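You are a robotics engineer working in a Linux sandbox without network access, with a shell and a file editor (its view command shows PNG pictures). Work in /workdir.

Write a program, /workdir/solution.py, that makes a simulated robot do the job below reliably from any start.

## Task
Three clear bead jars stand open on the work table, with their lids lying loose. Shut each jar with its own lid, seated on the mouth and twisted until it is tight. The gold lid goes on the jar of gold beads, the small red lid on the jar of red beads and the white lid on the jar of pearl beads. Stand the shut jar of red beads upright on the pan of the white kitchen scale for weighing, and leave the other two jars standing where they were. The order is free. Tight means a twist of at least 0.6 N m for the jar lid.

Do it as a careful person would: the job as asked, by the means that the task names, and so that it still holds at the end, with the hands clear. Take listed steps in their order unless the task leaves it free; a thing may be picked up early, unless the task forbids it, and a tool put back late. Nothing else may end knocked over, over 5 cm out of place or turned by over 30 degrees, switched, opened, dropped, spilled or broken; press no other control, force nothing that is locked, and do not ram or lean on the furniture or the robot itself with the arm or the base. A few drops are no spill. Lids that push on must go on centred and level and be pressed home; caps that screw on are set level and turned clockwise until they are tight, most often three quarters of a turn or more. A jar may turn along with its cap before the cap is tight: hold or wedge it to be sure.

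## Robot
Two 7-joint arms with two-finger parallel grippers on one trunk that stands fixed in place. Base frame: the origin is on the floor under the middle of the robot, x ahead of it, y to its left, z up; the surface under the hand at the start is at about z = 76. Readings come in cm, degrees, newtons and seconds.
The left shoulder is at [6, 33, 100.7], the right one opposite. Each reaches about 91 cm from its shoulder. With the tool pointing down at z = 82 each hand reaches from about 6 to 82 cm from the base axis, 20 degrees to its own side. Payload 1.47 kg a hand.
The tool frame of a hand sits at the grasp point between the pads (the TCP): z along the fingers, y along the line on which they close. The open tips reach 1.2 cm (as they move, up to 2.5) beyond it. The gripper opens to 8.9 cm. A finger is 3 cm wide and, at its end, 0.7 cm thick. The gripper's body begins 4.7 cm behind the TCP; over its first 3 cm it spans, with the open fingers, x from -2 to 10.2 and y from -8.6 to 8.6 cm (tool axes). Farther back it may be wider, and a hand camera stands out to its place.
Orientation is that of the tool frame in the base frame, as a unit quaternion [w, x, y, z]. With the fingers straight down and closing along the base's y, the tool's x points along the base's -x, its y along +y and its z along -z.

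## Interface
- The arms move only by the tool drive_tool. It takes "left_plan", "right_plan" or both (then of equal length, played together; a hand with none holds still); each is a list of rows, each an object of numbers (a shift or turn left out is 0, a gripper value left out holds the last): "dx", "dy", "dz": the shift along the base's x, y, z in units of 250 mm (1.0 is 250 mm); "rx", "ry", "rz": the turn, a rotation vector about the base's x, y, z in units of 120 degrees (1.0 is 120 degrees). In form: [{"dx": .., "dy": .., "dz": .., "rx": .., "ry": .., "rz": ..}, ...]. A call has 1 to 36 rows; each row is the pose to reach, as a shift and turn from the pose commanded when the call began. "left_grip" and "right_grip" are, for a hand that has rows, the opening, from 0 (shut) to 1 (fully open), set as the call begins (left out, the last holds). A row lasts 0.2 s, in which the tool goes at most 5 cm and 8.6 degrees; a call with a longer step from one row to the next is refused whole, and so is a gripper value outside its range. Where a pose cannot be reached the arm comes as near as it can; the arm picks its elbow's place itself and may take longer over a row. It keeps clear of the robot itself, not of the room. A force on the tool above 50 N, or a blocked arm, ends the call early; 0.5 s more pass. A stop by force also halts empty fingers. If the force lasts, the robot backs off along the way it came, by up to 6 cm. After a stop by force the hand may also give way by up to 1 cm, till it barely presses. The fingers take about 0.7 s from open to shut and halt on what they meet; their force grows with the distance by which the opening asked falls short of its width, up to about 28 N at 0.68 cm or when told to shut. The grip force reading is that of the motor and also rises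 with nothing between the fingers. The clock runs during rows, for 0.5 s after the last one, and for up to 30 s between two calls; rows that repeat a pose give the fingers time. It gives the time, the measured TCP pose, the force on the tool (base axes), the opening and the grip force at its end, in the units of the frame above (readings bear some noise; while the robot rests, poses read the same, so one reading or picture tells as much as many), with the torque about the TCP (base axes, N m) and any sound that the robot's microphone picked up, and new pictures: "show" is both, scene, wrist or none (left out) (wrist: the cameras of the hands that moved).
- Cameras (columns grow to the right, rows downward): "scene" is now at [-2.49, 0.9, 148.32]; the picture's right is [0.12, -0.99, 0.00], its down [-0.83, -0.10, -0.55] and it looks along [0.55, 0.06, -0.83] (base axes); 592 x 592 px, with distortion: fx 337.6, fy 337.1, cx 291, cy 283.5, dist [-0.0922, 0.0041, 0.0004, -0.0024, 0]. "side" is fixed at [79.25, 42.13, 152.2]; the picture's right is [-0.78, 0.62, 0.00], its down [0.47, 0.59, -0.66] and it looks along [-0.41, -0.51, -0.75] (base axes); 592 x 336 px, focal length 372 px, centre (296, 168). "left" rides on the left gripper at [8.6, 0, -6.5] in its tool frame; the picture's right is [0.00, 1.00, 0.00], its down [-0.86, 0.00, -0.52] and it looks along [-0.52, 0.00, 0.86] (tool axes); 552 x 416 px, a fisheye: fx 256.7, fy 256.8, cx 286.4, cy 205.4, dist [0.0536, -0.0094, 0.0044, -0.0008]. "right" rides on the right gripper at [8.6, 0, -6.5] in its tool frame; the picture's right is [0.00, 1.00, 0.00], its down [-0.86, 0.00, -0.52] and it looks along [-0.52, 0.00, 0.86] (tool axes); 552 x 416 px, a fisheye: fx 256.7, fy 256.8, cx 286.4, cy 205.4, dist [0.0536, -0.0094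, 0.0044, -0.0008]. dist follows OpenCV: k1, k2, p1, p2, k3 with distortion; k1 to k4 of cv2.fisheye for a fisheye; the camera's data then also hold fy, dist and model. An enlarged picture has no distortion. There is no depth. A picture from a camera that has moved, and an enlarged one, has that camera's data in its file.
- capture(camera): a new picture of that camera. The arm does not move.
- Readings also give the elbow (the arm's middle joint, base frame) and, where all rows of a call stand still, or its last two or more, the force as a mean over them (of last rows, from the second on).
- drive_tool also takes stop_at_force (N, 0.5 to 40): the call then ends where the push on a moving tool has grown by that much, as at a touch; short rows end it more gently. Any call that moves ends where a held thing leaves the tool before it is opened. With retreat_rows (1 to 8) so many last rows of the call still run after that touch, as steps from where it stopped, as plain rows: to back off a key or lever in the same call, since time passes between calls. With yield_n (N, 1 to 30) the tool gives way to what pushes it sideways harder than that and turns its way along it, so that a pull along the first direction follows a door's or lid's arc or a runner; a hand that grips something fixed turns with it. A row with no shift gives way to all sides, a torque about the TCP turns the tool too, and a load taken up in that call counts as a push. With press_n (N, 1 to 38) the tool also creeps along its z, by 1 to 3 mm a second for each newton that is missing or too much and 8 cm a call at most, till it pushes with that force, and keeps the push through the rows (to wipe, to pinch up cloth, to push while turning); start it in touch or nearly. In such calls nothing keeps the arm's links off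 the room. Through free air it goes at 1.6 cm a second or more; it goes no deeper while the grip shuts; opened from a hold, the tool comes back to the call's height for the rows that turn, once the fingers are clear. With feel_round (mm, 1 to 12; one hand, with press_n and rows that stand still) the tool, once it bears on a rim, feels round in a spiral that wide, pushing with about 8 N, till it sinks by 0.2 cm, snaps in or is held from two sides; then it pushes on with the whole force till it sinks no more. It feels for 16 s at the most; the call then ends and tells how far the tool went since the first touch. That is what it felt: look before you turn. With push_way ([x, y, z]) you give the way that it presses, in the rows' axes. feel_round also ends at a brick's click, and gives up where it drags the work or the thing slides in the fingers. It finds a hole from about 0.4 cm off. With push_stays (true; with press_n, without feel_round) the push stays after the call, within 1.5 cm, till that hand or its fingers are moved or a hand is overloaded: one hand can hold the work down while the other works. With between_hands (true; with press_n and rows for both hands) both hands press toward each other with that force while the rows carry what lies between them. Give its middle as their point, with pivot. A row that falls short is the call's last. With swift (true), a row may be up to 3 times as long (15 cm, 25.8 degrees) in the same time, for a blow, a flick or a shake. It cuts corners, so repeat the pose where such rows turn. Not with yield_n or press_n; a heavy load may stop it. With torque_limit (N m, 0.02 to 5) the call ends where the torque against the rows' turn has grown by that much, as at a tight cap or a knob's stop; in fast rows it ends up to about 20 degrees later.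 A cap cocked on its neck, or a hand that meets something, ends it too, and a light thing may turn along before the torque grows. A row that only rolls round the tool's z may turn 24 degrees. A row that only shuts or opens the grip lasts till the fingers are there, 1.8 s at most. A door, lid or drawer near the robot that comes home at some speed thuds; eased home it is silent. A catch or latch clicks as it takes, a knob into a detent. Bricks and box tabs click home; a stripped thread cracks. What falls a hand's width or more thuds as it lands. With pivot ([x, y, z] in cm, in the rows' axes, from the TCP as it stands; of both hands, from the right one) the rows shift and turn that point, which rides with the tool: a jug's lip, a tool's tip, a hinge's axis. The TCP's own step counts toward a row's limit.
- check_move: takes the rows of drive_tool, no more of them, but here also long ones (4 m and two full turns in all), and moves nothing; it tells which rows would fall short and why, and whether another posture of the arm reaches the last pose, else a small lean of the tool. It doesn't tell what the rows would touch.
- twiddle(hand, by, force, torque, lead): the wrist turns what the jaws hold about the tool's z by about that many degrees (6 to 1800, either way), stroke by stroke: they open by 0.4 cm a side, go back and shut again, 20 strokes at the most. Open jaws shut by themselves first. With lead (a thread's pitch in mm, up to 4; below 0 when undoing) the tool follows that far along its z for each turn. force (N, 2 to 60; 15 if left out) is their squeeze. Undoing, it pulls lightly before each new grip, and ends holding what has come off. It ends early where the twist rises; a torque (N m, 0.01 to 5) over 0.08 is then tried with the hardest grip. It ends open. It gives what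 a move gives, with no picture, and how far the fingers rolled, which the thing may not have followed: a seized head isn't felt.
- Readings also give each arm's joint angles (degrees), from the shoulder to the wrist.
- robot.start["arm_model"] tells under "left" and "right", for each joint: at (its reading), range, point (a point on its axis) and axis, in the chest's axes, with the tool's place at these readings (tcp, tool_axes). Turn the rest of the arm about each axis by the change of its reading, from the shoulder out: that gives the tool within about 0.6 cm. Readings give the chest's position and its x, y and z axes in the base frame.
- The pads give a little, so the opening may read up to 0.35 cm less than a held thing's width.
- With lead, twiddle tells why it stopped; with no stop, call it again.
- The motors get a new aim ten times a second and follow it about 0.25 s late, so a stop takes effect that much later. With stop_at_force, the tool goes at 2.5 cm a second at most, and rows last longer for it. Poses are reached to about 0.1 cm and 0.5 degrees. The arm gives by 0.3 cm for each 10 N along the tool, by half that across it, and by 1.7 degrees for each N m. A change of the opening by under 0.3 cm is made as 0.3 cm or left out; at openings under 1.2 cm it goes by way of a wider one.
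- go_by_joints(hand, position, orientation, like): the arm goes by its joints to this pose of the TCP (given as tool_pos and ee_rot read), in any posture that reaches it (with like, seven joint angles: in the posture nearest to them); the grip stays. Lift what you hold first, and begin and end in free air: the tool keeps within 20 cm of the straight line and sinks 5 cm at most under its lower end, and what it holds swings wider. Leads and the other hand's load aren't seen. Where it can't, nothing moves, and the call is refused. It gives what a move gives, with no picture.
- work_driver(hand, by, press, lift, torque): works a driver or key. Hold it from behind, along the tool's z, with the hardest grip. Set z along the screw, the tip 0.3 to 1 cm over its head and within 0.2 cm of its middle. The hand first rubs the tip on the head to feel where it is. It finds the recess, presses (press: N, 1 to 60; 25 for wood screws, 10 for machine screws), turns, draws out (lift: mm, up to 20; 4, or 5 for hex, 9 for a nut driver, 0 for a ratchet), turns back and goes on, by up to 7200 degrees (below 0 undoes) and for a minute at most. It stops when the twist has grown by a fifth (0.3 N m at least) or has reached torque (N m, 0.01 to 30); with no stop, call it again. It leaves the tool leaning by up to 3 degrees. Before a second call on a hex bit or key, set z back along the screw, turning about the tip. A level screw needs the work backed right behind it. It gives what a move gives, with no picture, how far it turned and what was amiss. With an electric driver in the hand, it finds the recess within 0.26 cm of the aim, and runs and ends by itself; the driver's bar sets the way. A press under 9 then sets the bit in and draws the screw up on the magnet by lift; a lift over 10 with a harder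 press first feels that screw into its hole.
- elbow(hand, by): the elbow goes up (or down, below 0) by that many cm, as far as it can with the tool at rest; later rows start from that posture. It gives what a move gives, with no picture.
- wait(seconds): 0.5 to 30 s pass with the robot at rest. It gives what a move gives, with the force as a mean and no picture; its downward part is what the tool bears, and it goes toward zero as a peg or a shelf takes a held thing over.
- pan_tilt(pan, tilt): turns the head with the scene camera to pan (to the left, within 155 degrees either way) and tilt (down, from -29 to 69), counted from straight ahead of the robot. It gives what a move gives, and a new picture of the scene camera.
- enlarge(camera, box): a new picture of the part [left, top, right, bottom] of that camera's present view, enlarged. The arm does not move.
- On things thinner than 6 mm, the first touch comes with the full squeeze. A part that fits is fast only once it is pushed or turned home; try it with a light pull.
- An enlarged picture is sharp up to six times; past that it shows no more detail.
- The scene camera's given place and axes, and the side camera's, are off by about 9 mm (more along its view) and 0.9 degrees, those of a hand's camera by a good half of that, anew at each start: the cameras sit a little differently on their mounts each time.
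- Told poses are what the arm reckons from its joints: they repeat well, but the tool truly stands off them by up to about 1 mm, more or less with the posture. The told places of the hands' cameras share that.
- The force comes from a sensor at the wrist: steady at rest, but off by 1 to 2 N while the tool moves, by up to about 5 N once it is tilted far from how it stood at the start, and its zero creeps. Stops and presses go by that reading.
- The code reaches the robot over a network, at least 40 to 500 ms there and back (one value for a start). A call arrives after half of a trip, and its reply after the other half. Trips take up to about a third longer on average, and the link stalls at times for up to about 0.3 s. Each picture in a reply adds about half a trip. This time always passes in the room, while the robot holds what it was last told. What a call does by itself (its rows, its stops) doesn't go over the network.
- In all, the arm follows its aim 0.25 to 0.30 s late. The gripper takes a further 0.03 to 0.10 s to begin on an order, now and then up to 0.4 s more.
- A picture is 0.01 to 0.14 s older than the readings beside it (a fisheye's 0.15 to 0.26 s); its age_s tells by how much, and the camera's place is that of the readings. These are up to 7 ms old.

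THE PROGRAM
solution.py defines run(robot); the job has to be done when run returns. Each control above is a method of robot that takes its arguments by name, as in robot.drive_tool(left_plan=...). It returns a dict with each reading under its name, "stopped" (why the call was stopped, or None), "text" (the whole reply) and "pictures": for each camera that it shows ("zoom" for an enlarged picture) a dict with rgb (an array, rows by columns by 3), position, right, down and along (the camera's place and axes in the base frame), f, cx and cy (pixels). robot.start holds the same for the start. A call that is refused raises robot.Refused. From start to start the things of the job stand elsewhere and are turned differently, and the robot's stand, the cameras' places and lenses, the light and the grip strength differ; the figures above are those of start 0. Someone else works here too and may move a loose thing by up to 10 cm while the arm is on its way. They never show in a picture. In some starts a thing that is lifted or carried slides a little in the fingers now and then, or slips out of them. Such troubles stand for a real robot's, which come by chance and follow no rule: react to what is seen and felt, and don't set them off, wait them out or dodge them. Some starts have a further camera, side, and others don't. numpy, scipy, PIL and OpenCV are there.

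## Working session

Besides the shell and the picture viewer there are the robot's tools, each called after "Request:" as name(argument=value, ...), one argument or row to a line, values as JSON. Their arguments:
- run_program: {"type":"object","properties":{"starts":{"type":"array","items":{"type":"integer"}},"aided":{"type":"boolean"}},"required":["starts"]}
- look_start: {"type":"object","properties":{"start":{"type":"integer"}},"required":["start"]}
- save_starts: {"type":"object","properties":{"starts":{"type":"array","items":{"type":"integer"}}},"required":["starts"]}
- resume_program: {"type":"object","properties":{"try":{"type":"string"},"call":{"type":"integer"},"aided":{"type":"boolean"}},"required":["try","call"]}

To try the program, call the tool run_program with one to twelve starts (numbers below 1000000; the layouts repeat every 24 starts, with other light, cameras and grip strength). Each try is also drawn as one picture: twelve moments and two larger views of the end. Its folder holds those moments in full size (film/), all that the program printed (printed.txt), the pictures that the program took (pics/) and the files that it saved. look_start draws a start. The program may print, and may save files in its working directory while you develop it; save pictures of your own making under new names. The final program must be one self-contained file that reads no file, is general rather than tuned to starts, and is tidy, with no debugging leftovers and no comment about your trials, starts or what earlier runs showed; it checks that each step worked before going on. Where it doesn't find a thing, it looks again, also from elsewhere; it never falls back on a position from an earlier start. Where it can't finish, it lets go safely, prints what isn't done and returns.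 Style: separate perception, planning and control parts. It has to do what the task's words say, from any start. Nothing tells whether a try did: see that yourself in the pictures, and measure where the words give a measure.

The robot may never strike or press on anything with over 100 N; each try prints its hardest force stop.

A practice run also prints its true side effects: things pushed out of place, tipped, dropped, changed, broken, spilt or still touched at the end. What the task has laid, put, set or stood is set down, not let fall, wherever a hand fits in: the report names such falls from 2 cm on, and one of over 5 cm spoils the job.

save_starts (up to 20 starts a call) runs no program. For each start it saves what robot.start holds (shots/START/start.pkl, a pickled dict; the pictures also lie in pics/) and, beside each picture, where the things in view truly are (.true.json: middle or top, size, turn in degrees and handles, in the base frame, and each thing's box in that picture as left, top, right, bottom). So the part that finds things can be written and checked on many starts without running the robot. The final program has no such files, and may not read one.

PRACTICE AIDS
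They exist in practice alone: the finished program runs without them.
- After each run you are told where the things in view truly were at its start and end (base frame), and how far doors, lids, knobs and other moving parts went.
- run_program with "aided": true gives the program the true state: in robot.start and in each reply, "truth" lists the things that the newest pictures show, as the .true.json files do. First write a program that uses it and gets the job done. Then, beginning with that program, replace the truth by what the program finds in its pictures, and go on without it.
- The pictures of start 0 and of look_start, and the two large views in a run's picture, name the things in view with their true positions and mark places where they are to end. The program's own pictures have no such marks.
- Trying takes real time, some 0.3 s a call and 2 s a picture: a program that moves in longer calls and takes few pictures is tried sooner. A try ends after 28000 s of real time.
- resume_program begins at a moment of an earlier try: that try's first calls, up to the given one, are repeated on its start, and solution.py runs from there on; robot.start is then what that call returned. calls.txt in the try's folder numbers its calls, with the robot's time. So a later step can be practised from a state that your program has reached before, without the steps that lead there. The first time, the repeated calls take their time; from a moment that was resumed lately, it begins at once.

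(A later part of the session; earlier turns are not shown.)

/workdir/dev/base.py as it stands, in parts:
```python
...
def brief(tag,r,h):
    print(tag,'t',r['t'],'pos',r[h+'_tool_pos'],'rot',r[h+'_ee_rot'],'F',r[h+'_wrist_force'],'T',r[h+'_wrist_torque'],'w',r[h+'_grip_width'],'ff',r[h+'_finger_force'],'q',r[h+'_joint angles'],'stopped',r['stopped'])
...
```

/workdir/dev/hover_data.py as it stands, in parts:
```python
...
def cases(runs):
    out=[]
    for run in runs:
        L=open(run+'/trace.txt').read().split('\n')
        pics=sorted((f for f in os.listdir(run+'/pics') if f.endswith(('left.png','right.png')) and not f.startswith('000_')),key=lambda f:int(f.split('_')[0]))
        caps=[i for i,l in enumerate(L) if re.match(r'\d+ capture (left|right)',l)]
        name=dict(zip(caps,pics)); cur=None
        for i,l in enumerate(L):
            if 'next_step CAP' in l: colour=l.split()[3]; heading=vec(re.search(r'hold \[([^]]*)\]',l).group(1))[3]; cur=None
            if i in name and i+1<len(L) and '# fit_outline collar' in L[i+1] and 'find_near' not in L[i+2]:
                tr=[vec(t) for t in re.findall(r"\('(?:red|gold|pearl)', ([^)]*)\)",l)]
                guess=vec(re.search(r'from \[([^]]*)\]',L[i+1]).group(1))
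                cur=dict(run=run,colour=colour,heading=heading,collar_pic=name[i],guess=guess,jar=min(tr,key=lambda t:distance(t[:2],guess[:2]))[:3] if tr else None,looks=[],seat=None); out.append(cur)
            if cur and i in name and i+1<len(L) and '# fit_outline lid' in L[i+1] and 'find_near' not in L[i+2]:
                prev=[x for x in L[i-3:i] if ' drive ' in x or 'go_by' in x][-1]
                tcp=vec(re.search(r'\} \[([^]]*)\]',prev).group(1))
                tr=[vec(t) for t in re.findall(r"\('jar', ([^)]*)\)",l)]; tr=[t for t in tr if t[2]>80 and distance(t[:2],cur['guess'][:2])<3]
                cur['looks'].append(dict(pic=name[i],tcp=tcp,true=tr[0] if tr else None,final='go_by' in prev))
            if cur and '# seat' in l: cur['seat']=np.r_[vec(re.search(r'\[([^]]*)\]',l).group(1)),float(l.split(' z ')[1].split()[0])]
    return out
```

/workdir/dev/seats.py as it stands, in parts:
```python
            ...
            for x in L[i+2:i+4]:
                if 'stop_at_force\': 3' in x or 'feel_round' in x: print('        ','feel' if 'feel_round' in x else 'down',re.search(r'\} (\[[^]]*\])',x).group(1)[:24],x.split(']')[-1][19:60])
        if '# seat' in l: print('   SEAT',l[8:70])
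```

```bash
cd /workdir && cat > dev/brief.py <<'EOF'
import sys,re
# brief.py run from to : compact trace lines by call number
run,a,b=sys.argv[1],int(sys.argv[2]),int(sys.argv[3]); n=0
for l in open(run+'/trace.txt'):
    m=re.match(r'(\d+) ',l); n=int(m.group(1)) if m else n
    if not a<=n<=b or 'enlarge' in l or ' wait' in l: continue
    if '-s' in sys.argv and m and 'stopped' not in l and 'REFUSED' not in l and '[\'' not in l: continue
    l=re.sub(r' q \[[^]]*\]','',l) if '-q' not in sys.argv else l
    l=re.sub(r'\| o \[[^]]*\] \[[^]]*\]','',l) if '-o' not in sys.argv else l
    l=re.sub(r' +',' ',l).replace('stopped in row','STOP').replace("stop_at_force","saf").replace("'",'').replace(', ',',').replace('the force on the tool changed by as much as was asked','touch')
    print(l.strip()[:int(sys.argv[4]) if len(sys.argv)>4 and sys.argv[4].isdigit() else 170])
EOF
for r in 0 2 3; do echo == $r; grep "next_step\|find_near\|# seat" runs/015_start$r/trace.txt | sed 's/  */ /g' | cut -c1-135 | sed -n '1,22p' | tail -n 14; done; grep -n "find_scale" runs/015_start3/trace.txt | cut -c1-90 | head -8
```

```text
== 0
 # find_near ('lid', 'red') [ 67.01 -20.81 76. ] believed [ 66.93 -20.76 76. ] [0.0s]
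 # seat red [52.56 1.46] z 86.76 heading -130 [0.1s]
 # next_step CAP gold left hold [52.55 17.17 80.8 0. 13. ] stroke [ 30. -30.] grip [57.08 25.91 78.58 20. 90. ] cost 6.0 lift 11.0 [0.9
 # find_near ('jar', 'gold') [53.41 17.32 76. ] believed [53.55 17.17 76. ] [0.0s]
 # find_near ('lid', 'gold') [57.08 26.04 76. ] believed [57.08 25.91 76. ] [0.0s]
 # seat gold [51.92 17.2 ] z 87.38 heading 0 [0.1s]
 # next_step CAP gold left hold [ 54.08 16.47 80.8 120. 13. ] stroke [150. 90.] grip [ 46.59 16.62 78.58 -180. 90. ] cost 5.7 lift 11.0
 # find_near ('jar', 'gold') [53.39 17.36 76. ] believed [53.58 17.33 76. ] [0.0s]
 # next_step CAP gold right hold [ 53.58 18.33 80.8 -90. 13. ] stroke [ -60. -120.] grip [ 46.57 16.63 78.58 210. 90. ] cost 6.1 lift 1
 # find_near ('jar', 'gold') [53.5 17.22 76. ] believed [53.58 17.33 76. ] [0.0s]
 # find_near ('lid', 'gold') [46.28 16.69 76. ] believed [46.57 16.63 76. ] [0.0s]
 # seat gold [53.37 18.63] z 87.40 heading -90 [0.2s]
 # next_step CARRY ('jar', 'red') right grip [ 52.65 1.55 82.3 -110. 90. ] goal [ 50.82 -26.7 77.8 ] cost 1.5 lift 3.0 [0.8s]
 # find_near ('jar', 'red') [52.54 1.51 76. ] believed [52.65 1.55 76. ] [0.0s]
== 2
 # next_step CARRY ('lid', 'red') right grip [ 71.81 -15.92 78.81 -40. 80. ] goal [60. -4. 76.] cost 1.1 lift 3.2 [30.8s]
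 # find_near ('lid', 'red') [ 71.94 -16.1 76. ] believed [ 72.01 -16.09 76. ] [0.0s]
 # find_near ('lid', 'red') [60. -4.1 76. ] believed [60. -4. 76.] [0.0s]
 # next_step CAP red left hold [ 46.06 8.16 80.8 -50. 13. ] stroke [-20. -80.] grip [ 60. -4.1 78.58 -50. 90. ] cost 5.8 lift 11.0 [0.8
 # find_near ('jar', 'red') [46.58 7.4 76. ] believed [46.7 7.39 76. ] [0.0s]
 # find_near ('lid', 'red') [60.04 -4.07 76. ] believed [60. -4.1 76. ] [0.0s]
 # seat red [46.71 7.25] z 86.75 heading -50 [0.1s]
 # next_step CARRY ('jar', 'red') right grip [ 46.58 7.4 82.3 -10. 90. ] goal [ 55.77 -21.91 77.8 ] cost 1.4 lift 3.0 [1.0s]
 # find_near ('jar', 'red') [46.44 7.21 76. ] believed [46.58 7.4 76. ] [0.0s]
 # next_step CARRY ('jar', 'red') right grip [ 46.55 7.18 82.3 -110. 90. ] goal [ 55.75 -21.94 77.8 ] cost 1.4 lift 3.0 [0.9s]
 # find_near ('jar', 'red') [46.54 7.17 76. ] believed [46.55 7.18 76. ] [0.0s]
 # find_near ('jar', 'red') [ 55.66 -21.95 77.8 ] believed [ 55.75 -21.94 77.8 ] [0.0s]
 # next_step CARRY ('lid', 'white') left grip [87.24 15.35 79.02 0. 50. ] goal [84. 14. 76.] cost 24.7 lift 3.2 [11.9s]
 # find_near ('lid', 'white') [89.22 15.04 76. ] believed [88.2 15.35 76. ] [0.0s]
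== 3
 # next_step CARRY ('jar', 'red') right grip [ 61.57 -4.58 82.3 -120. 90. ] goal [ 45.81 -21.89 77.8 ] cost 1.3 lift 3.0 [0.6s]
 # find_near ('jar', 'red') [61.44 -4.7 76. ] believed [61.57 -4.58 76. ] [0.0s]
 # find_near ('jar', 'red') [ 45.87 -21.86 77.8 ] believed [ 45.81 -21.89 77.8 ] [0.0s]
 # next_step CARRY ('jar', 'gold') left grip [ 72.77 25.45 82.3 -80. 80. ] goal [69. 26. 76.] cost 0.8 lift 1.3 [1.8s]
 # find_near ('jar', 'gold') [72.73 25.11 76. ] believed [72.82 25.2 76. ] [0.0s]
 # find_near ('jar', 'gold') [69.13 26. 76. ] believed [69. 26. 76.] [0.0s]
 # next_step CAP gold left hold [68.19 25.66 80.8 20. 13. ] stroke [ 50. -10.] grip [ 52.04 31.09 78.58 120. 90. ] cost 3.9 lift 11.0 [
 # find_near ('jar', 'gold') [69. 25.88 76. ] believed [69.13 26. 76. ] [0.0s]
 # find_near ('lid', 'gold') [51.99 31.18 76. ] believed [52.04 31.09 76. ] [0.0s]
 # seat gold [67.57 25.48] z 87.37 heading 20 [0.1s]
 # next_step CAP white right hold [58.22 11.53 80.8 50. 13. ] stroke [80. 20.] grip [ 50.45 -17.68 78.58 70. 90. ] cost 9.3 lift 11.0 [
 # find_near ('jar', 'white') [58.78 12.2 76. ] believed [58.86 12.3 76. ] [0.0s]
 # find_near ('lid', 'white') [ 50.43 -17.69 76. ] believed [ 50.45 -17.68 76. ] [0.0s]
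 # next_step CARRY ('lid', 'white') right grip [ 50.45 -17.44 78.81 -90. 80. ] goal [54. -4. 76.] cost 5.2 lift 3.2 [6.6s]
29:  # find_scale (array([ 44.01, -21.88]), np.float64(0.4)) [0.6s]
159:  # find_scale (array([ 44.01, -21.88]), np.float64(0.4)) [0.5s]
187:  # find_scale (array([ 44.01, -21.9 ]), np.float64(0.4)) [1.0s]
298:  # find_scale None [0.5s]
326:  # find_scale None [1.2s]
376:  # find_scale None [0.5s]
404:  # find_scale None [1.1s]
439:  # find_scale None [0.5s]
```

View /workdir/runs/015_start3/film.png

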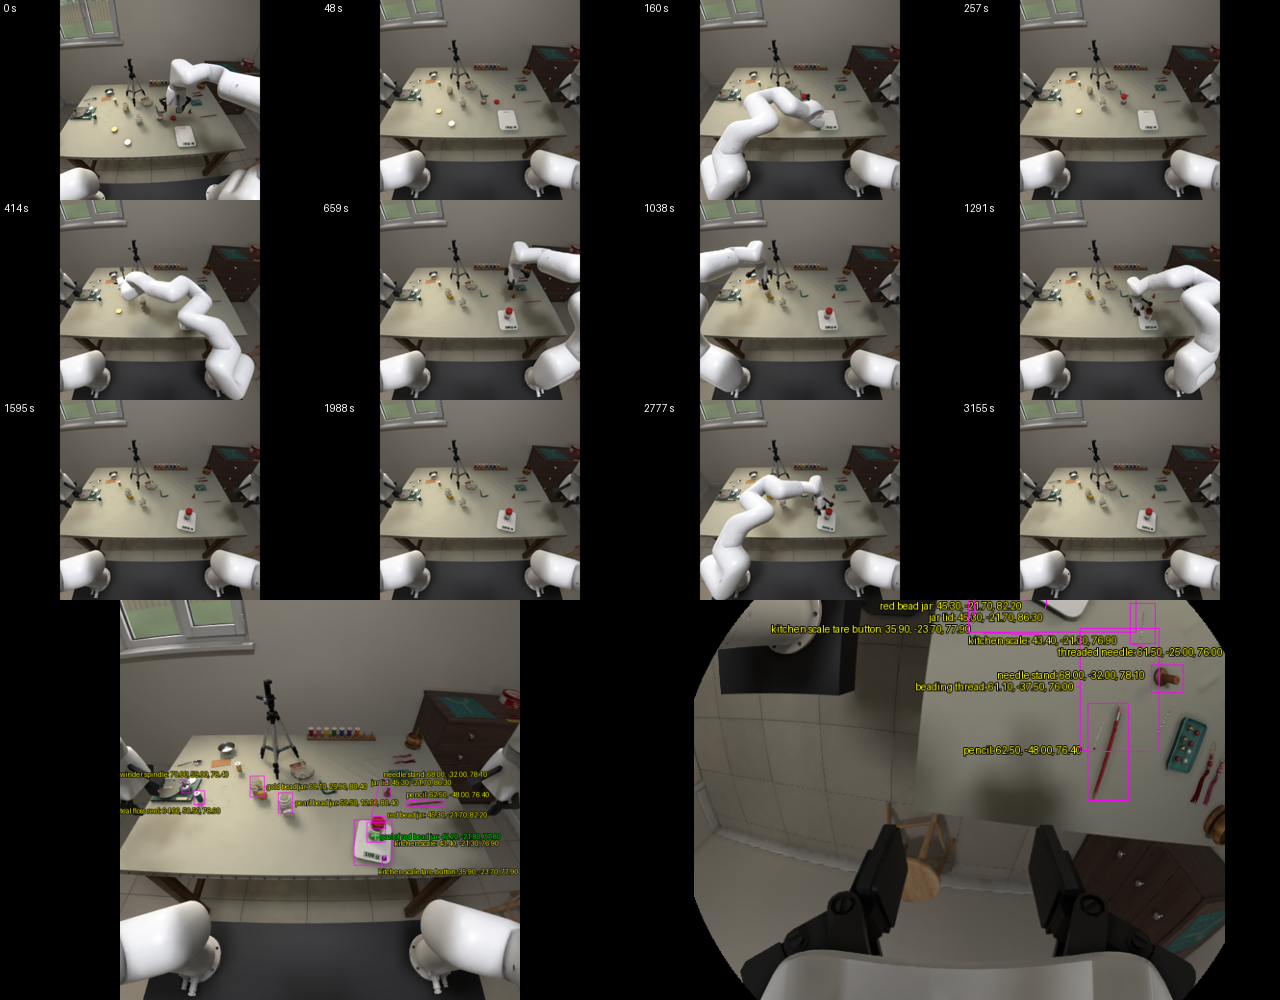

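```bash
cd /workdir; wc -l src/*.py dev/*.py; cat src/a_geometry.py
```

```text
   146 src/a_geometry.py
   496 src/b_perception.py
   285 src/c_planning.py
   221 src/d_control.py
   169 src/e_job.py
    42 dev/base.py
    11 dev/brief.py
    17 dev/camlib.py
    39 dev/data.py
    21 dev/e1.py
    28 dev/e10.py
    35 dev/e2.py
    32 dev/e3.py
    35 dev/e4.py
    26 dev/e5.py
    17 dev/e6.py
    27 dev/e7.py
    26 dev/e8.py
    41 dev/e9.py
    50 dev/hook.py
    23 dev/hover_data.py
    42 dev/kin.py
    13 dev/layouts.py
    16 dev/montage.py
    17 dev/seats.py
    32 dev/t_cal.py
    18 dev/t_det.py
     8 dev/t_find.py
    24 dev/t_fp.py
    55 dev/t_hover.py
    16 dev/t_ik.py
    26 dev/t_miss.py
    35 dev/t_plan.py
    18 dev/t_rect.py
    19 dev/t_scale.py
  2126 total
"""Shut three bead jars with their own lids and stand the red one on the kitchen scale.

One hand holds a jar from the side while the other sets the lid on and screws it tight.
The parts below: geometry, perception, planning, control, and the job itself.
Lengths are in cm, angles in degrees, all in the robot's base frame unless said otherwise.
"""
import itertools
from dataclasses import dataclass, field, replace

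import cv2
import numpy as np
from scipy import ndimage, optimize, sparse
from scipy.sparse import csgraph
from scipy.spatial.transform import Rotation

HANDS = ("left", "right")
COLOURS = ("red", "gold", "white")
TABLE_Z = 76.0
JAR_RADIUS, JAR_HEIGHT = 2.7, 8.8
LID_RADIUS, LID_HEIGHT = 2.3, 1.3
SCALE_LENGTH, SCALE_WIDTH, SCALE_HEIGHT = 17.0, 13.0, 1.8
SHUT_JAR_HEIGHT = 9.15
SIZES = {"jar": (JAR_RADIUS, SHUT_JAR_HEIGHT), "lid": (LID_RADIUS, LID_HEIGHT)}
FULL_OPENING = 8.9


# ======================================================================================
# Geometry
# ======================================================================================

def unit(angle):
    """The level unit vector (x, y) at that angle."""
    return np.stack([np.cos(np.radians(angle)), np.sin(np.radians(angle))], -1)


def bearing(vector):
    return np.degrees(np.arctan2(vector[..., 1], vector[..., 0]))


def wrap(angle):
    return (angle + 180.0) % 360.0 - 180.0


def distance(a, b):
    return np.linalg.norm(np.asarray(a, float) - b, axis=-1)


def at_height(xy, z):
    xy = np.asarray(xy, float)[..., :2]
    return np.concatenate([xy, np.broadcast_to(z, xy.shape[:-1])[..., None]], -1)


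def tool_frame(heading, pitch=90.0):
    """Tool axes (as columns) with the fingers `pitch` below level along `heading`, camera on top."""
    h, p = np.broadcast_arrays(np.radians(heading), np.radians(pitch))
    z = np.stack([np.cos(h) * np.cos(p), np.sin(h) * np.cos(p), -np.sin(p)], -1)
    x = np.stack([np.cos(h) * np.sin(p), np.sin(h) * np.sin(p), np.cos(p)], -1)
    return np.stack([x, np.cross(z, x), z], -1)


def fingertip_length(opening):
    """How far the fingertips reach beyond the TCP at that opening."""
    return np.interp(opening, [0.0, 2.7, 4.6, 6.5, 8.9], [2.44, 2.51, 2.38, 2.03, 1.24])


class Arm:
    """Kinematics of one arm, worked for many postures at once."""

    LEAST_ELBOW_BEND = 40.0

    def __init__(self, model, chest):
        self.reference = np.array(model["at"], float)
        self.limits = np.array(model["range"], float)
        self.points = np.array(model["point"], float) + chest
        self.axes = np.array(model["axis"], float)
        self.axes /= np.linalg.norm(self.axes, axis=1, keepdims=True)
        self.tcp = np.array(model["tcp"], float) + chest
        self.frame = Rotation.from_matrix(np.array(model["tool_axes"], float).T).as_matrix()
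        self.shoulder = self.points[0]

    def forward(self, joints):
        """TCP, tool frame, and a point on and the direction of every joint axis."""
        turns = np.radians(np.atleast_2d(joints) - self.reference)
        frame, shift = np.tile(np.eye(3), (len(turns), 1, 1)), np.zeros((len(turns), 3))
        points, axes = [], []
        for point, axis, turn in zip(self.points, self.axes, turns.T):
            points.append(frame @ point + shift)
            axes.append(frame @ axis)
            frame = frame @ Rotation.from_rotvec(turn[:, None] * axis).as_matrix()
            shift = points[-1] - frame @ point
        return frame @ self.tcp + shift, frame @ self.frame, np.stack(points, 1), np.stack(axes, 1)

    def inverse(self, positions, frames, forearm_roll=0.0, margin=6.0):
        """Elbow-up postures for the poses, and which of them are well inside the arm's range."""
        positions = np.atleast_2d(positions)
        frames = np.broadcast_to(frames, (len(positions), 3, 3))
        joints = np.tile([0.0, 20.0, 0.0, 105.0, 0.0, 75.0, 0.0], (len(positions), 1))
        joints[:, 4] = forearm_roll
        joints[:, 0] = bearing(positions - 25.0 * frames[:, :, 2] - self.shoulder) * self.axes[0, 2]
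        _, frame, _, axes = self.forward(joints)
        left_over = Rotation.from_matrix(frames @ frame.transpose(0, 2, 1)).as_quat()
        joints[:, 6] = np.degrees(2 * np.arctan2((left_over[:, :3] * axes[:, 6]).sum(1), left_over[:, 3]))
        for _ in range(25):
            tcp, frame, points, axes = self.forward(joints)
            turn = Rotation.from_matrix(frames @ frame.transpose(0, 2, 1)).as_rotvec()
            error = np.concatenate([positions - tcp, 25.0 * turn], 1)
            size = np.linalg.norm(error, axis=1)
            jacobian = np.concatenate([np.cross(axes, tcp[:, None] - points), 25.0 * axes], 2)
            jacobian[:, 2] = 0.0
            error *= np.minimum(1.0, 15.0 / np.maximum(size, 1e-9))[:, None]
            square = jacobian.transpose(0, 2, 1) @ jacobian + 2.0 * np.eye(6)
            joints += np.degrees(jacobian @ np.linalg.solve(square, error[..., None]))[..., 0]
            joints[:, 3] = np.maximum(joints[:, 3], self.LEAST_ELBOW_BEND)
        joints = wrap(joints)
        inside = (joints > self.limits[:, 0] + margin) & (joints < self.limits[:, 1] - margin)
        return joints, (size < 0.05) & inside.all(1)

    def spheres(self, joints, opening):
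        """Balls (x, y, z, radius) that cover the hand and the arm, for each posture."""
        tcp, frame, points, axes = self.forward(joints)
        wrist, elbow = points[:, 5], points[:, 3]
        forearm = axes[:, 4] * np.sign(((elbow - wrist) * axes[:, 4]).sum(1))[:, None]
        centres = [wrist + 4.0 * axes[:, 5], wrist - 4.0 * axes[:, 5]]
        centres += [wrist + length * forearm for length in (6.0, 12.0, 19.0, 27.0)]
        centres += [elbow, (elbow + self.shoulder) / 2]
        radii = np.broadcast_to([4.3, 4.3, 4.6, 4.8, 5.2, 6.0, 8.0, 8.0], (len(tcp), 8))
        links = np.concatenate([np.stack(centres, 1), radii[..., None]], 2)
        return np.concatenate([hand_spheres(tcp, frame, opening), links], 1)


FINGER_BALLS = 12


def hand_spheres(tcp, frame, opening):
    """Balls (x, y, z, radius) that cover a hand at these poses; those of the fingers come first."""
    gap, tip = opening / 2, fingertip_length(opening)
    fingers = [(x, gap + out, tip - back, 0.75) for x in (-0.8, 0.8)
               for out, back in ((0.5, 0.75), (0.6, 2.1), (0.7, 3.4))]
    linkage = [(0, gap + 1.8, tip - 5.4, 1.4), (0, gap + 3.4, tip - 7.5, 1.5), (0, gap / 2 + 3.5, -7.0, 1.5)]
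    housing = [(0, 3.0, -6.7, 2.5), (0, 1.7, -10.0, 3.4), (0, 0.8, -13.3, 4.0), (-3.9, 1.0, -10.0, 2.3)]
    balls = [(x, side * y, z, r) for x, y, z, r in fingers + linkage + housing for side in (-1, 1)]
    balls += [(0, 0, -6.7, 2.5), (0, 0, -17.5, 4.8), (0, 0, -21.5, 4.6), (0, 0, -25.5, 4.6)]
    balls += [(9.2, 0, -8.2, 2.4), (6.5, 0, -10.3, 1.7), (4.2, 0, -12.0, 1.7)]
    balls = np.array(balls)
    centres = np.asarray(tcp)[..., None, :] + balls[:, :3] @ np.swapaxes(frame, -1, -2)
    return np.concatenate([centres, np.broadcast_to(balls[:, 3:], centres.shape[:-1] + (1,))], -1)
```

```bash
cd /workdir; cat src/b_perception.py
```

```text
# ======================================================================================
# Perception
# ======================================================================================

COLLAR_HEIGHT, COLLAR_RADIUS, COLLAR_TUBE = 7.45, 2.17, 0.14
LID_TOP_RADIUS = 2.25
SCALE_BUTTON, SCALE_PAN = np.array([-6.7, -4.25]), np.array([1.8, 0.0])


class View:
    """A picture with its camera. Its three channels are redness, yellowness and whiteness."""

    def __init__(self, picture, camera, robot_balls):
        self.camera = camera
        self.lens = {key: value for key, value in picture.items() if key != "rgb"}
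        self.told_eye = np.array(picture["position"], float)
        self.told_axes = np.array([picture["right"], picture["down"], picture["along"]], float)
        self.eye, self.axes = self.told_eye, self.told_axes
        rgb = picture["rgb"].astype(np.float32)
        grey = rgb.mean(2)
        lit = (grey > np.percentile(grey, 40)) & (rgb.max(2) < 250)
        if lit.any():
            cast = np.median(rgb[lit] / grey[lit, None], 0)
            rgb = np.where(rgb.min(2, keepdims=True) < 250, np.minimum(rgb / cast, 255), rgb)
        red, green, blue = np.moveaxis(rgb, 2, 0)
        self.channels = np.dstack([red - green - 0.5 * np.abs(green - blue), green - blue, rgb.min(2)])
        self.open = self._unhidden(robot_balls)

    def correct(self, error):
        """Allow for the shift and turn of the camera on its mount."""
        self.eye = self.told_eye + error[:3] @ self.told_axes
        self.axes = Rotation.from_rotvec(error[3:]).as_matrix().T @ self.told_axes

    def _unhidden(self, balls):
        """The pixels that show the room, not the robot or the rim of a fisheye."""
        height, width = self.channels.shape[:2]
        mask = np.ones((height, width), np.uint8)
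        if self.lens.get("model") == "fisheye":
            columns, rows = np.meshgrid(np.arange(width), np.arange(height))
            across, down = (columns - self.lens["cx"]) / self.lens["f"], (rows - self.lens["cy"]) / self.lens["f"]
            mask[(np.hypot(across, down) > 1.08) | (down > 0.66)] = 0
        ranges = distance(balls[:, :3], self.eye)
        ahead = (balls[:, :3] - self.eye) @ self.axes[2] > 0.4 * ranges
        for ball, span in zip(balls[ahead], ranges[ahead]):
            if span > ball[3] + 2.0:
                radius = 1.1 * self.lens["f"] * np.arcsin(ball[3] / span) + 3
                cv2.circle(mask, tuple(int(v) for v in self.project(ball[:3])), int(radius), 0, -1)
        return mask

    def project(self, points):
        x, y, z = np.moveaxis((points - self.eye) @ self.axes.T, -1, 0)
        lens = self.lens
        if lens.get("model") == "fisheye":
            off_axis = np.maximum(np.hypot(x, y), 1e-9)
            angle = np.minimum(np.arctan2(off_axis, z), 1.5)
            scale = angle * np.polyval(np.r_[lens["dist"][::-1], 1.0], angle ** 2) / off_axis
            x, y = x * scale, y * scale
        else:
            z = np.maximum(z, 0.6 * np.hypot(x, y) + 1e-9)
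            x, y = x / z, y / z
            if lens.get("model") == "radial":
                k1, k2, p1, p2, k3 = lens["dist"]
                square = x * x + y * y
                scale = np.polyval([k3, k2, k1, 1.0], square)
                x, y = (x * scale + 2 * p1 * x * y + p2 * (square + 2 * x * x),
                        y * scale + 2 * p2 * x * y + p1 * (square + 2 * y * y))
        return np.stack([lens["cx"] + lens["f"] * x, lens["cy"] + lens.get("fy", lens["f"]) * y], -1)

    def sample(self, points, image=None):
        """The picture's values at a two-dimensional array of points, and which of them it shows."""
        pixels = self.project(points).astype(np.float32)
        values = cv2.remap(self.channels if image is None else image, pixels, None, cv2.INTER_LINEAR,
                           borderMode=cv2.BORDER_REPLICATE)
        return values, cv2.remap(self.open, pixels, None, cv2.INTER_NEAREST) > 0

    def shows(self, centre, radius):
        """Whether a level disc lies open to this camera, and is seen in enough detail."""
        rim = centre + at_height(radius * unit(np.arange(0, 360, 30.0)), 0.0)
        return self.grain(centre) < 0.2 and self.sample(rim[None])[1].mean() > 0.9

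    def grain(self, point):
        """How many cm of a level plane a pixel spans at that point, at the most."""
        return self.pixel_size(point) * distance(point, self.eye) / max(self.eye[2] - point[2], 0.1)

    def pixel_size(self, point):
        """How many cm a pixel spans at that point."""
        return distance(point, self.eye) / self.lens["f"]


class Grid:
    """A level grid over the part of the table that the hands can work on."""

    def __init__(self, step, low=(24.0, -58.0), high=(100.0, 58.0)):
        self.step, self.low = step, np.array(low, float)
        axes = [np.arange(a, b + step / 2, step) for a, b in zip(low, high)]
        self.places = np.stack(np.meshgrid(*axes, indexing="ij"), -1)
        self.shape = self.places.shape[:2]

    def shifted(self, image, offset):
        """What the image holds at that offset from each place."""
        along_rows, along_columns = np.asarray(offset) / self.step
        matrix = np.float32([[1, 0, -along_columns], [0, 1, -along_rows]])
        return cv2.warpAffine(image, matrix, image.shape[1::-1], borderMode=cv2.BORDER_REPLICATE)

    def mean_around(self, image, width):
        return cv2.blur(image, (int(width / self.step) | 1,) * 2)

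    def peaks(self, scores, least, count=12):
        """Place and score of the highest local peaks."""
        tops = (scores >= least) & (scores == ndimage.maximum_filter(scores, int(3.0 / self.step)))
        order = np.argsort(-scores[tops])[:count]
        return zip(self.places[tops][order], scores[tops][order])


@dataclass
class Sighting:
    view: View
    colour: str
    point: np.ndarray
    score: float
    heading: float = 0.0

    def at(self, height):
        """Where the line of sight passes that height."""
        eye = self.view.eye
        return eye + (self.point - eye) * (height - eye[2]) / (self.point[2] - eye[2])

    def doubt(self):
        return 0.04 + 0.4 * self.view.grain(self.point)


def soften(contrast):
    """Squash contrasts of the three channels into -0.6 to 1, so that no single one prevails."""
    return np.clip(contrast / (np.abs(contrast) + np.float32([15, 15, 10])), -0.6, 1)


def level_picture(view, grid, height):
    """The picture laid onto the grid at that height, and the places where it shows a lid's width."""
    image, shown = view.sample(at_height(grid.places, height))
    clear = grid.mean_around(shown.astype(np.float32), 2 * LID_RADIUS) > 0.8
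    steep = distance(grid.places, view.eye[:2]) < 2.2 * (view.eye[2] - height)
    return cv2.GaussianBlur(image, (0, 0), 0.1 / grid.step), clear & steep


def sight_collars(view, grid, height):
    """Open jars, told by the thin coloured ring under their mouth."""
    image, usable = level_picture(view, grid, height)
    scores, directions = 0.0, unit(np.arange(0, 360, 18.0))
    for direction in directions:
        inner, ring_in, ring_out, outer = (grid.shifted(image, (COLLAR_RADIUS + d) * direction)
                                           for d in (-0.55, -0.08, 0.08, 0.55))
        ground = 0.7 * np.maximum(inner, outer) + 0.3 * np.minimum(inner, outer)
        scores += soften(np.maximum(ring_in, ring_out) - ground) / len(directions)
    return [Sighting(view, colour, at_height(place, height), score + (0.0 if colour == "white" else 0.12))
            for channel, colour in enumerate(COLOURS)
            for place, score in grid.peaks(scores[..., channel] * usable, 0.35 if colour == "white" else 0.22)]


def sight_lids(view, grid, height):
    """Lids with their top at that height: plain discs that stand out from what lies around."""
    image, usable = level_picture(view, grid, height)
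    scores, directions = 0.0, unit(np.arange(0, 360, 18.0))
    for direction in directions:
        inner, outer, beyond = (grid.shifted(image, (LID_TOP_RADIUS + d) * direction) for d in (-0.3, 0.3, 1.0))
        further_in = grid.shifted(image, (LID_TOP_RADIUS - 0.9) * direction)
        edge = soften(inner - outer - 0.6 * np.abs(further_in - inner))
        scores += (0.65 * edge + 0.35 * soften(inner - beyond)).max(2) / len(directions)
    detail = image - cv2.GaussianBlur(image, (0, 0), 0.4 / grid.step)
    scores /= 1 + grid.mean_around(detail ** 2, 2.4).max(2) / 100
    points = [(at_height(place, height), score) for place, score in grid.peaks(scores * usable, 0.33)]
    return [Sighting(view, lid_colour(view, point), point, score) for point, score in points]


def lid_colour(view, top):
    """A lid's colour, from its top and also from its wall, as glare can turn a top white."""
    facing = bearing(view.eye - top) + np.arange(-50, 51, 10.0)
    face = top + at_height(1.3 * unit(np.linspace(0, 330, len(facing))), 0.0)
    wall = top + at_height(LID_RADIUS * unit(facing), -0.45 * LID_HEIGHT)
    redness, yellowness, whiteness = np.median(view.sample(np.stack([face, wall]))[0], 1).T
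    tints = [(redness / (whiteness + 40)).max(), (yellowness / (whiteness + 40)).max(), 0.22]
    return COLOURS[np.argmax(tints)]


def scale_pattern():
    """Pairs of a lighter and a darker spot on the scale's top (its x runs away from the display):
    across its rim, round its display and round its button; and the weight of each pair."""
    half_x, half_y = SCALE_LENGTH / 2, SCALE_WIDTH / 2
    rim = [[(x, side * (half_y - 0.5)), (x, side * (half_y + 0.4))] for x in range(-6, 7, 2) for side in (-1, 1)]
    rim += [[(side * (half_x - 0.4), y), (side * (half_x + 0.4), y)] for y in (-4, -2, 0, 2, 4) for side in (-1, 1)]
    display = [[(-5.0, y), (-5.9, y)] for y in (-2.5, -1.5, 0, 1.5, 2.5)] + [[(x, 3.5), (x, 2.5)] for x in (-7.2, -6.2)]
    button = [[SCALE_BUTTON + 1.35 * way, SCALE_BUTTON + 0.65 * way] for way in unit(np.arange(-135, 46, 30.0))]
    weights = [np.full(len(part), share / len(part)) for part, share in ((rim, 0.5), (display, 0.25), (button, 0.25))]
    return np.array(rim + display + button, float), np.concatenate(weights)


def turned(points, heading):
    """Level points of a thing's own frame, with the thing turned to that heading."""
    ahead = unit(heading)
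    return points[..., :1] * ahead + points[..., 1:] * ahead[..., ::-1] * [-1, 1]


def sight_scale(view, grid, believed=None):
    """The kitchen scale, tried out round each dark spot that could be its button."""
    height = TABLE_Z + SCALE_HEIGHT
    pairs, weights = scale_pattern()
    smooth = cv2.GaussianBlur(view.channels[..., 2], (0, 0), 1.0)

    def best_of(centres, headings):
        spots = centres[:, None] + turned(pairs.reshape(-1, 2), headings[:, None])
        values, shown = (a.reshape(len(centres), -1, 2) for a in view.sample(at_height(spots, height), smooth))
        contrast, counted = values[..., 0] - values[..., 1], shown.all(2) * weights
        scores = (counted * contrast / (np.abs(contrast) + 12)).sum(1) / np.maximum(counted.sum(1), 0.6)
        best = np.argmax(scores)
        return centres[best], headings[best], scores[best]

    image, usable = level_picture(view, grid, height)
    spots = (grid.mean_around(image[..., 2], 3.0) - grid.mean_around(image[..., 2], 1.4)) * usable
    headings = np.arange(-180, 180, 2.0)
    guesses = [best_of(place - turned(SCALE_BUTTON, headings), headings) for place, _ in grid.peaks(spots, 15.0, 30)]
    guesses = sorted(guesses, key=lambda guess: -guess[2])[:2] + ([(*believed, 0.0)] if believed else [])
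    steps = np.array(list(itertools.product(range(-3, 4), repeat=3)), float)
    sightings = []
    for centre, heading, score in guesses:
        for size in (0.25, 0.08):
            centre, heading, score = best_of(centre + size * steps[:, :2], heading + 5 * size * steps[:, 2])
        pan, shown = view.sample(at_height(centre + turned(Grid(0.5, (-3, -5), (5, 5)).places, heading), height), smooth)
        steps_across = np.abs(np.diff(pan, 2, axis=0))[shown[1:-1]]
        if score > 0.68 and shown.mean() > 0.3 and np.percentile(steps_across, 80) < 8.0:
            sightings.append(Sighting(view, "white", at_height(centre, height), score, heading))
    return sightings


def outline(kind, centre, eye):
    """Points on the edges that a round thing shows to that eye, and the outward way across each."""
    radial = at_height(unit(np.arange(0, 360, 4.0)), 0.0)
    if kind == "collar":
        points = centre + COLLAR_RADIUS * radial
    else:
        points = centre + LID_TOP_RADIUS * radial
    if kind == "lid from the side":
        near = radial @ (eye - centre) > LID_RADIUS
        points[near] = centre + LID_RADIUS * radial[near] - [0, 0, LID_HEIGHT]
    across = np.cross(np.cross([0, 0, 1.0], radial), eye - points)
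    across /= np.linalg.norm(across, axis=1, keepdims=True)
    if kind == "collar":
        return np.r_[points + COLLAR_TUBE * across, points - COLLAR_TUBE * across], np.r_[across, -across]
    return points, across


def fit_outline(view, kind, colour, centre, reach=0.4, depth=0.0):
    """Shift a round thing, up to `reach` sideways and `depth` along the line of sight, till its outline
    lies on the picture's edges. Gives its centre, and how well it fits (1 at most)."""
    centre = np.array(centre, float)
    pixel = view.pixel_size(centre)
    for blur, steps in ((max(reach / 8, pixel), 12), (max(0.03, 0.7 * pixel), 8), (max(0.015, 0.7 * pixel), 6)):
        points, across = outline(kind, centre, view.eye)
        offsets = np.arange(-90, 91) * (1.5 * reach + 0.5 * depth + 4 * blur) / 90
        spacing = offsets[1] - offsets[0]
        values, shown = view.sample(points[:, None] + offsets[:, None] * across[:, None])
        values = ndimage.uniform_filter1d(values, 3, axis=0)
        falls = -ndimage.gaussian_filter1d(values, blur / spacing, axis=1, order=1) * 2.5 * blur / spacing
        edges = falls[..., COLOURS.index(colour)] if kind == "collar" else np.linalg.norm(falls, axis=2)
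        edges = np.maximum(edges, 0) * shown
        edges /= edges.max(1, keepdims=True) + 8.0
        ways = np.array([[reach, 0, 0], [0, reach, 0], depth * (centre - view.eye) / distance(centre, view.eye)])
        shares = np.linspace(-1, 1, 2 * steps + 1)
        shifts = np.array(list(itertools.product(shares, shares, shares if depth else [0.0]))) @ ways
        columns = shifts @ across.T / spacing + 90
        rows = np.broadcast_to(np.arange(len(points)), columns.shape)
        scores = ndimage.map_coordinates(edges, [rows, columns], order=1).mean(1)
        centre += shifts[np.argmax(scores)]
        reach, depth = reach / 3, depth / 3
    return centre, float(scores.max())


def agree(sightings, views, slack):
    """The group of sightings that the views back best, less what speaks against it; and that backing."""
    best, best_backing = [], 0.0
    for seed in sightings:
        group, backing = [], 0.0
        for view in views:
            near = [s for s in sightings if s.view is view
                    and distance(s.point, seed.point) < slack[view.camera] + slack[seed.view.camera]]
            if near:
                group.append(max(near, key=lambda s: s.score))
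                backing += group[-1].score - 0.4
            elif view.shows(seed.point, LID_RADIUS):
                backing -= 0.15
        if backing > best_backing:
            best, best_backing = group, backing
    return best, best_backing


def calibrate(groups):
    """How the cameras truly sit on their mounts, from things that were seen from several places.
    Gives a shift and a turn for each camera, in its own axes."""
    sightings = [(number, s) for number, group in enumerate(groups) for s in group]
    cameras = ("scene",) + HANDS
    spread = np.outer([1.0, 0.55, 0.55], [0.7, 0.7, 1.7, 0.012, 0.012, 0.012])
    things = np.array([number for number, _ in sightings])
    mounts = np.array([cameras.index(s.view.camera) for _, s in sightings])
    eyes = np.array([s.view.told_eye for _, s in sightings])
    axes = np.array([s.view.told_axes for _, s in sightings])
    rays = np.array([s.view.axes @ (s.point - s.view.eye) for _, s in sightings])
    heights = np.array([s.point[2] for _, s in sightings])
    noise = np.array([s.doubt() for _, s in sightings])

    def misfit(unknowns):
        errors, places = unknowns[:18].reshape(3, 6), unknowns[18:].reshape(-1, 2)
        true_eyes = eyes + np.einsum("ni,nij->nj", errors[mounts, :3], axes)
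        true_rays = np.einsum("ni,nij->nj", Rotation.from_rotvec(errors[mounts, 3:]).apply(rays), axes)
        hits = true_eyes + true_rays * ((heights - true_eyes[:, 2]) / true_rays[:, 2])[:, None]
        return np.r_[((hits[:, :2] - places[things]) / noise[:, None]).ravel(), (errors / spread).ravel()]

    unknowns = np.r_[np.zeros(18), np.ravel([np.mean([s.point[:2] for s in group], 0) for group in groups])]
    for loss in ("soft_l1", "cauchy"):
        unknowns = optimize.least_squares(misfit, unknowns, loss=loss, f_scale=2.5, x_scale="jac").x
    return dict(zip(cameras, unknowns[:18].reshape(3, 6)))


def carve_clutter(views, grid, heights, explained):
    """Which cells over the table may hold something unknown. Such a cell lies on an edge in all the
    pictures that show it (free air has a plain background in some), and rests on another such cell."""
    busy, plain, from_hand = np.zeros((3,) + grid.shape + (len(heights),))
    for view in views:
        smooth = cv2.GaussianBlur(view.channels, (0, 0), 1.3)
        slope = np.sqrt(sum(np.gradient(smooth, axis=axis) ** 2 for axis in (0, 1)).sum(2)) / (smooth[..., 2] + 60)
        edges = slope > max(0.025, 3.0 * np.median(slope[view.open > 0]))
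        to_edge = cv2.distanceTransform((~edges).astype(np.uint8), cv2.DIST_L2, 3)
        for level, height in enumerate(heights):
            cells = at_height(grid.places, height)
            pixels, shown = view.sample(cells, to_edge)
            size = view.pixel_size(cells)
            shown &= size < 0.25
            near_edge = pixels * size < 0.5 * grid.step
            busy[..., level] += shown & near_edge
            plain[..., level] += shown & ~near_edge
            from_hand[..., level] += shown & (view.camera in HANDS)
    filled = (busy >= 2) & (from_hand > 0) & (plain <= 0.2 * busy) & ~explained
    for level in range(1, len(heights)):
        below = filled[..., level - 1]
        filled[..., level] &= ndimage.binary_dilation(below) if level % 2 else below
    return filled


@dataclass
class Table:
    """What is on the table. `feet` holds the middle of the underside of each jar and loose lid,
    under (kind, colour); `homes` holds where the jars that the robot has shifted belong."""
    feet: dict = field(default_factory=dict)
    homes: dict = field(default_factory=dict)
    shut: set = field(default_factory=set)
    scale: tuple = None
    clutter_distance: np.ndarray = None
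    bare: np.ndarray = None
    known_top: list = field(default_factory=list)

    CELLS, LEVELS = Grid(1.0), TABLE_Z + np.arange(30.0)

    def things(self):
        return [(kind, colour) for colour in COLOURS for kind in SIZES if kind == "jar" or colour not in self.shut]

    def mark(self, thing):
        """What a thing is told by, and how high that is over its foot."""
        if thing[0] == "jar" and thing[1] not in self.shut:
            return "collar", COLLAR_HEIGHT
        return "lid", SIZES[thing[0]][1]

    def on_scale(self, place):
        if not self.scale:
            return False
        return (np.abs(turned(place[:2] - self.scale[0], -self.scale[1])) < [SCALE_LENGTH / 2, SCALE_WIDTH / 2]).all()

    def with_thing_at(self, thing, foot):
        return replace(self, feet={**self.feet, thing: foot})

    def pan(self):
        return at_height(self.scale[0] + turned(SCALE_PAN, self.scale[1]), TABLE_Z + SCALE_HEIGHT)

    def red_is_on_pan(self):
        return bool(self.scale) and distance(self.feet.get(("jar", "red"), 0.0), self.pan()) < 1.5

    def room(self, balls, without=()):
        """How far each ball is from the nearest jar, lid or scale."""
        level, height = balls[..., :2], balls[..., 2]
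        gaps = [np.full(height.shape, 50.0)]
        for thing, foot in self.feet.items():
            if thing not in without:
                radius, tall = SIZES[thing[0]]
                gaps.append(np.hypot(np.maximum(distance(level, foot[:2]) - radius, 0),
                                     np.maximum(height - foot[2] - tall, 0)))
        if self.scale and "scale" not in without:
            local = turned(level - self.scale[0], -self.scale[1])
            aside = distance(np.maximum(np.abs(local) - [SCALE_LENGTH / 2 - 2, SCALE_WIDTH / 2 - 2], 0), 0) - 2
            gaps.append(np.hypot(np.maximum(aside, 0), np.maximum(height - TABLE_Z - SCALE_HEIGHT, 0)))
            gaps.append(np.hypot(np.maximum(distance(local, SCALE_BUTTON) - 1.5, 0),
                                 np.maximum(height - TABLE_Z - SCALE_HEIGHT - 0.8, 0)))
        return np.min(gaps, 0) - balls[..., 3]

    def room_in_clutter(self, balls):
        cells = np.moveaxis(balls[..., :3] - np.r_[self.CELLS.low, TABLE_Z], -1, 0)
        return ndimage.map_coordinates(self.clutter_distance, cells, order=1, cval=20.0) - balls[..., 3]

    def map_clutter(self, views):
        """Note where other things stand in the way, and where the table is bare."""
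        places = np.broadcast_to(self.CELLS.places[:, :, None], self.CELLS.shape + (len(self.LEVELS), 2))
        cells = np.concatenate([at_height(places, self.LEVELS), np.zeros(places.shape[:3] + (1,))], 3)
        filled = carve_clutter(views, self.CELLS, self.LEVELS, self.room(cells) < 1.6)
        parts, count = ndimage.label(filled, np.ones((3, 3, 3)))
        filled &= (np.bincount(parts.ravel()) >= 25)[parts]
        self.bare = ndimage.distance_transform_edt(~filled[..., :2].any(2))
        filled[..., :3] = False
        self.clutter_distance = ndimage.distance_transform_edt(~filled) if filled.any() else np.full(filled.shape, 20.0)
        self.known_top = [foot[:2] for foot in self.feet.values()] + ([self.scale[0]] if self.scale else [])

    def free_spots(self, thing):
        """Bare places for that thing, within the part of the table top that is known to bear things."""
        corners = np.float32([place + [ahead, 0] for place in self.known_top for ahead in (0, 6)])
        hull = cv2.convexHull(corners)
        spots = self.CELLS.places[::3, ::3][self.bare[::3, ::3] > 4.0]
        spots = at_height(spots[[cv2.pointPolygonTest(hull, (x, y), False) >= 0 for x, y in spots]], TABLE_Z)
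        clear = self.room(np.c_[spots, np.full(len(spots), JAR_RADIUS)], [thing]) > 2.0
        for colour, home in self.homes.items():
            if ("jar", colour) != thing:
                clear &= distance(spots, home) > 8.0
        return spots[clear]


ROUGH_SLACK, FINE_SLACK = {"scene": 4.0, "left": 1.0, "right": 1.0}, {"scene": 0.6, "left": 0.5, "right": 0.5}


def mean_point(group):
    return np.average([s.point for s in group], 0, [s.doubt() ** -2 for s in group])


def sight_things(table, views, slack):
    """The sightings of each jar and loose lid that the views show. The place where a thing is
    believed to be is favoured, and no spot in a picture counts for two things."""
    grid, seen, groups = Grid(0.2), {}, {}
    for thing in table.things():
        kind, height = table.mark(thing)
        if height not in seen:
            sight = sight_collars if kind == "collar" else sight_lids
            seen[height] = [s for view in views for s in sight(view, grid, TABLE_Z + height)]
            for s in seen[height]:
                if table.on_scale(s.at(s.point[2] + SCALE_HEIGHT)):
                    s.point = s.at(s.point[2] + SCALE_HEIGHT)
        taken = [mean_point(group) for group in groups.values()]
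        sightings = [s for s in seen[height] if s.colour == thing[1] and s.view.grain(s.point) < 0.3
                     and all(distance(s.at(point[2]), point) > 1.5 for point in taken)]
        for s in sightings:
            if thing in table.feet and distance(s.point[:2], table.feet[thing][:2]) < 1.2:
                s.score += 0.15
        group, backing = agree(sightings, views, slack)
        if backing > 0.2:
            groups[thing] = [replace(s, point=fit_outline(s.view, kind, thing[1], s.point)[0]) for s in group]
    return groups


def find_things(table, views):
    """The foot of each jar and loose lid that the views show."""
    return {thing: mean_point(group) - [0, 0, table.mark(thing)[1]]
            for thing, group in sight_things(table, views, FINE_SLACK).items()}


def find_scale(table, views):
    """Middle and heading of the scale, or None."""
    sightings = [s for view in views for s in sight_scale(view, Grid(0.2), table.scale)]
    group, _ = agree(sightings, views, FINE_SLACK)
    return (mean_point(group)[:2], max(group, key=lambda s: s.score).heading) if group else None


def find_mounts(table, views):
    """Calibrate the cameras on the things that they show, and correct the views."""
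    mounts = {}
    for slack in (ROUGH_SLACK, FINE_SLACK):
        groups = list(sight_things(table, views, slack).values())
        if groups:
            mounts = calibrate(groups)
            for view in views:
                view.correct(mounts[view.camera])
    return mounts


def find_near(view, table, thing, reach=1.5):
    """The foot of a thing from one close picture, if it is about where it is believed to be; else None."""
    kind, height = table.mark(thing)
    believed = table.feet[thing] + [0, 0, height]
    grid = Grid(0.1, believed[:2] - 6.0, believed[:2] + 6.0)
    sightings = (sight_collars if kind == "collar" else sight_lids)(view, grid, believed[2])
    near = [s for s in sightings if s.colour == thing[1] and distance(s.point, believed) < reach]
    if not near:
        return None
    return fit_outline(view, kind, thing[1], max(near, key=lambda s: s.score).point)[0] - [0, 0, height]
```

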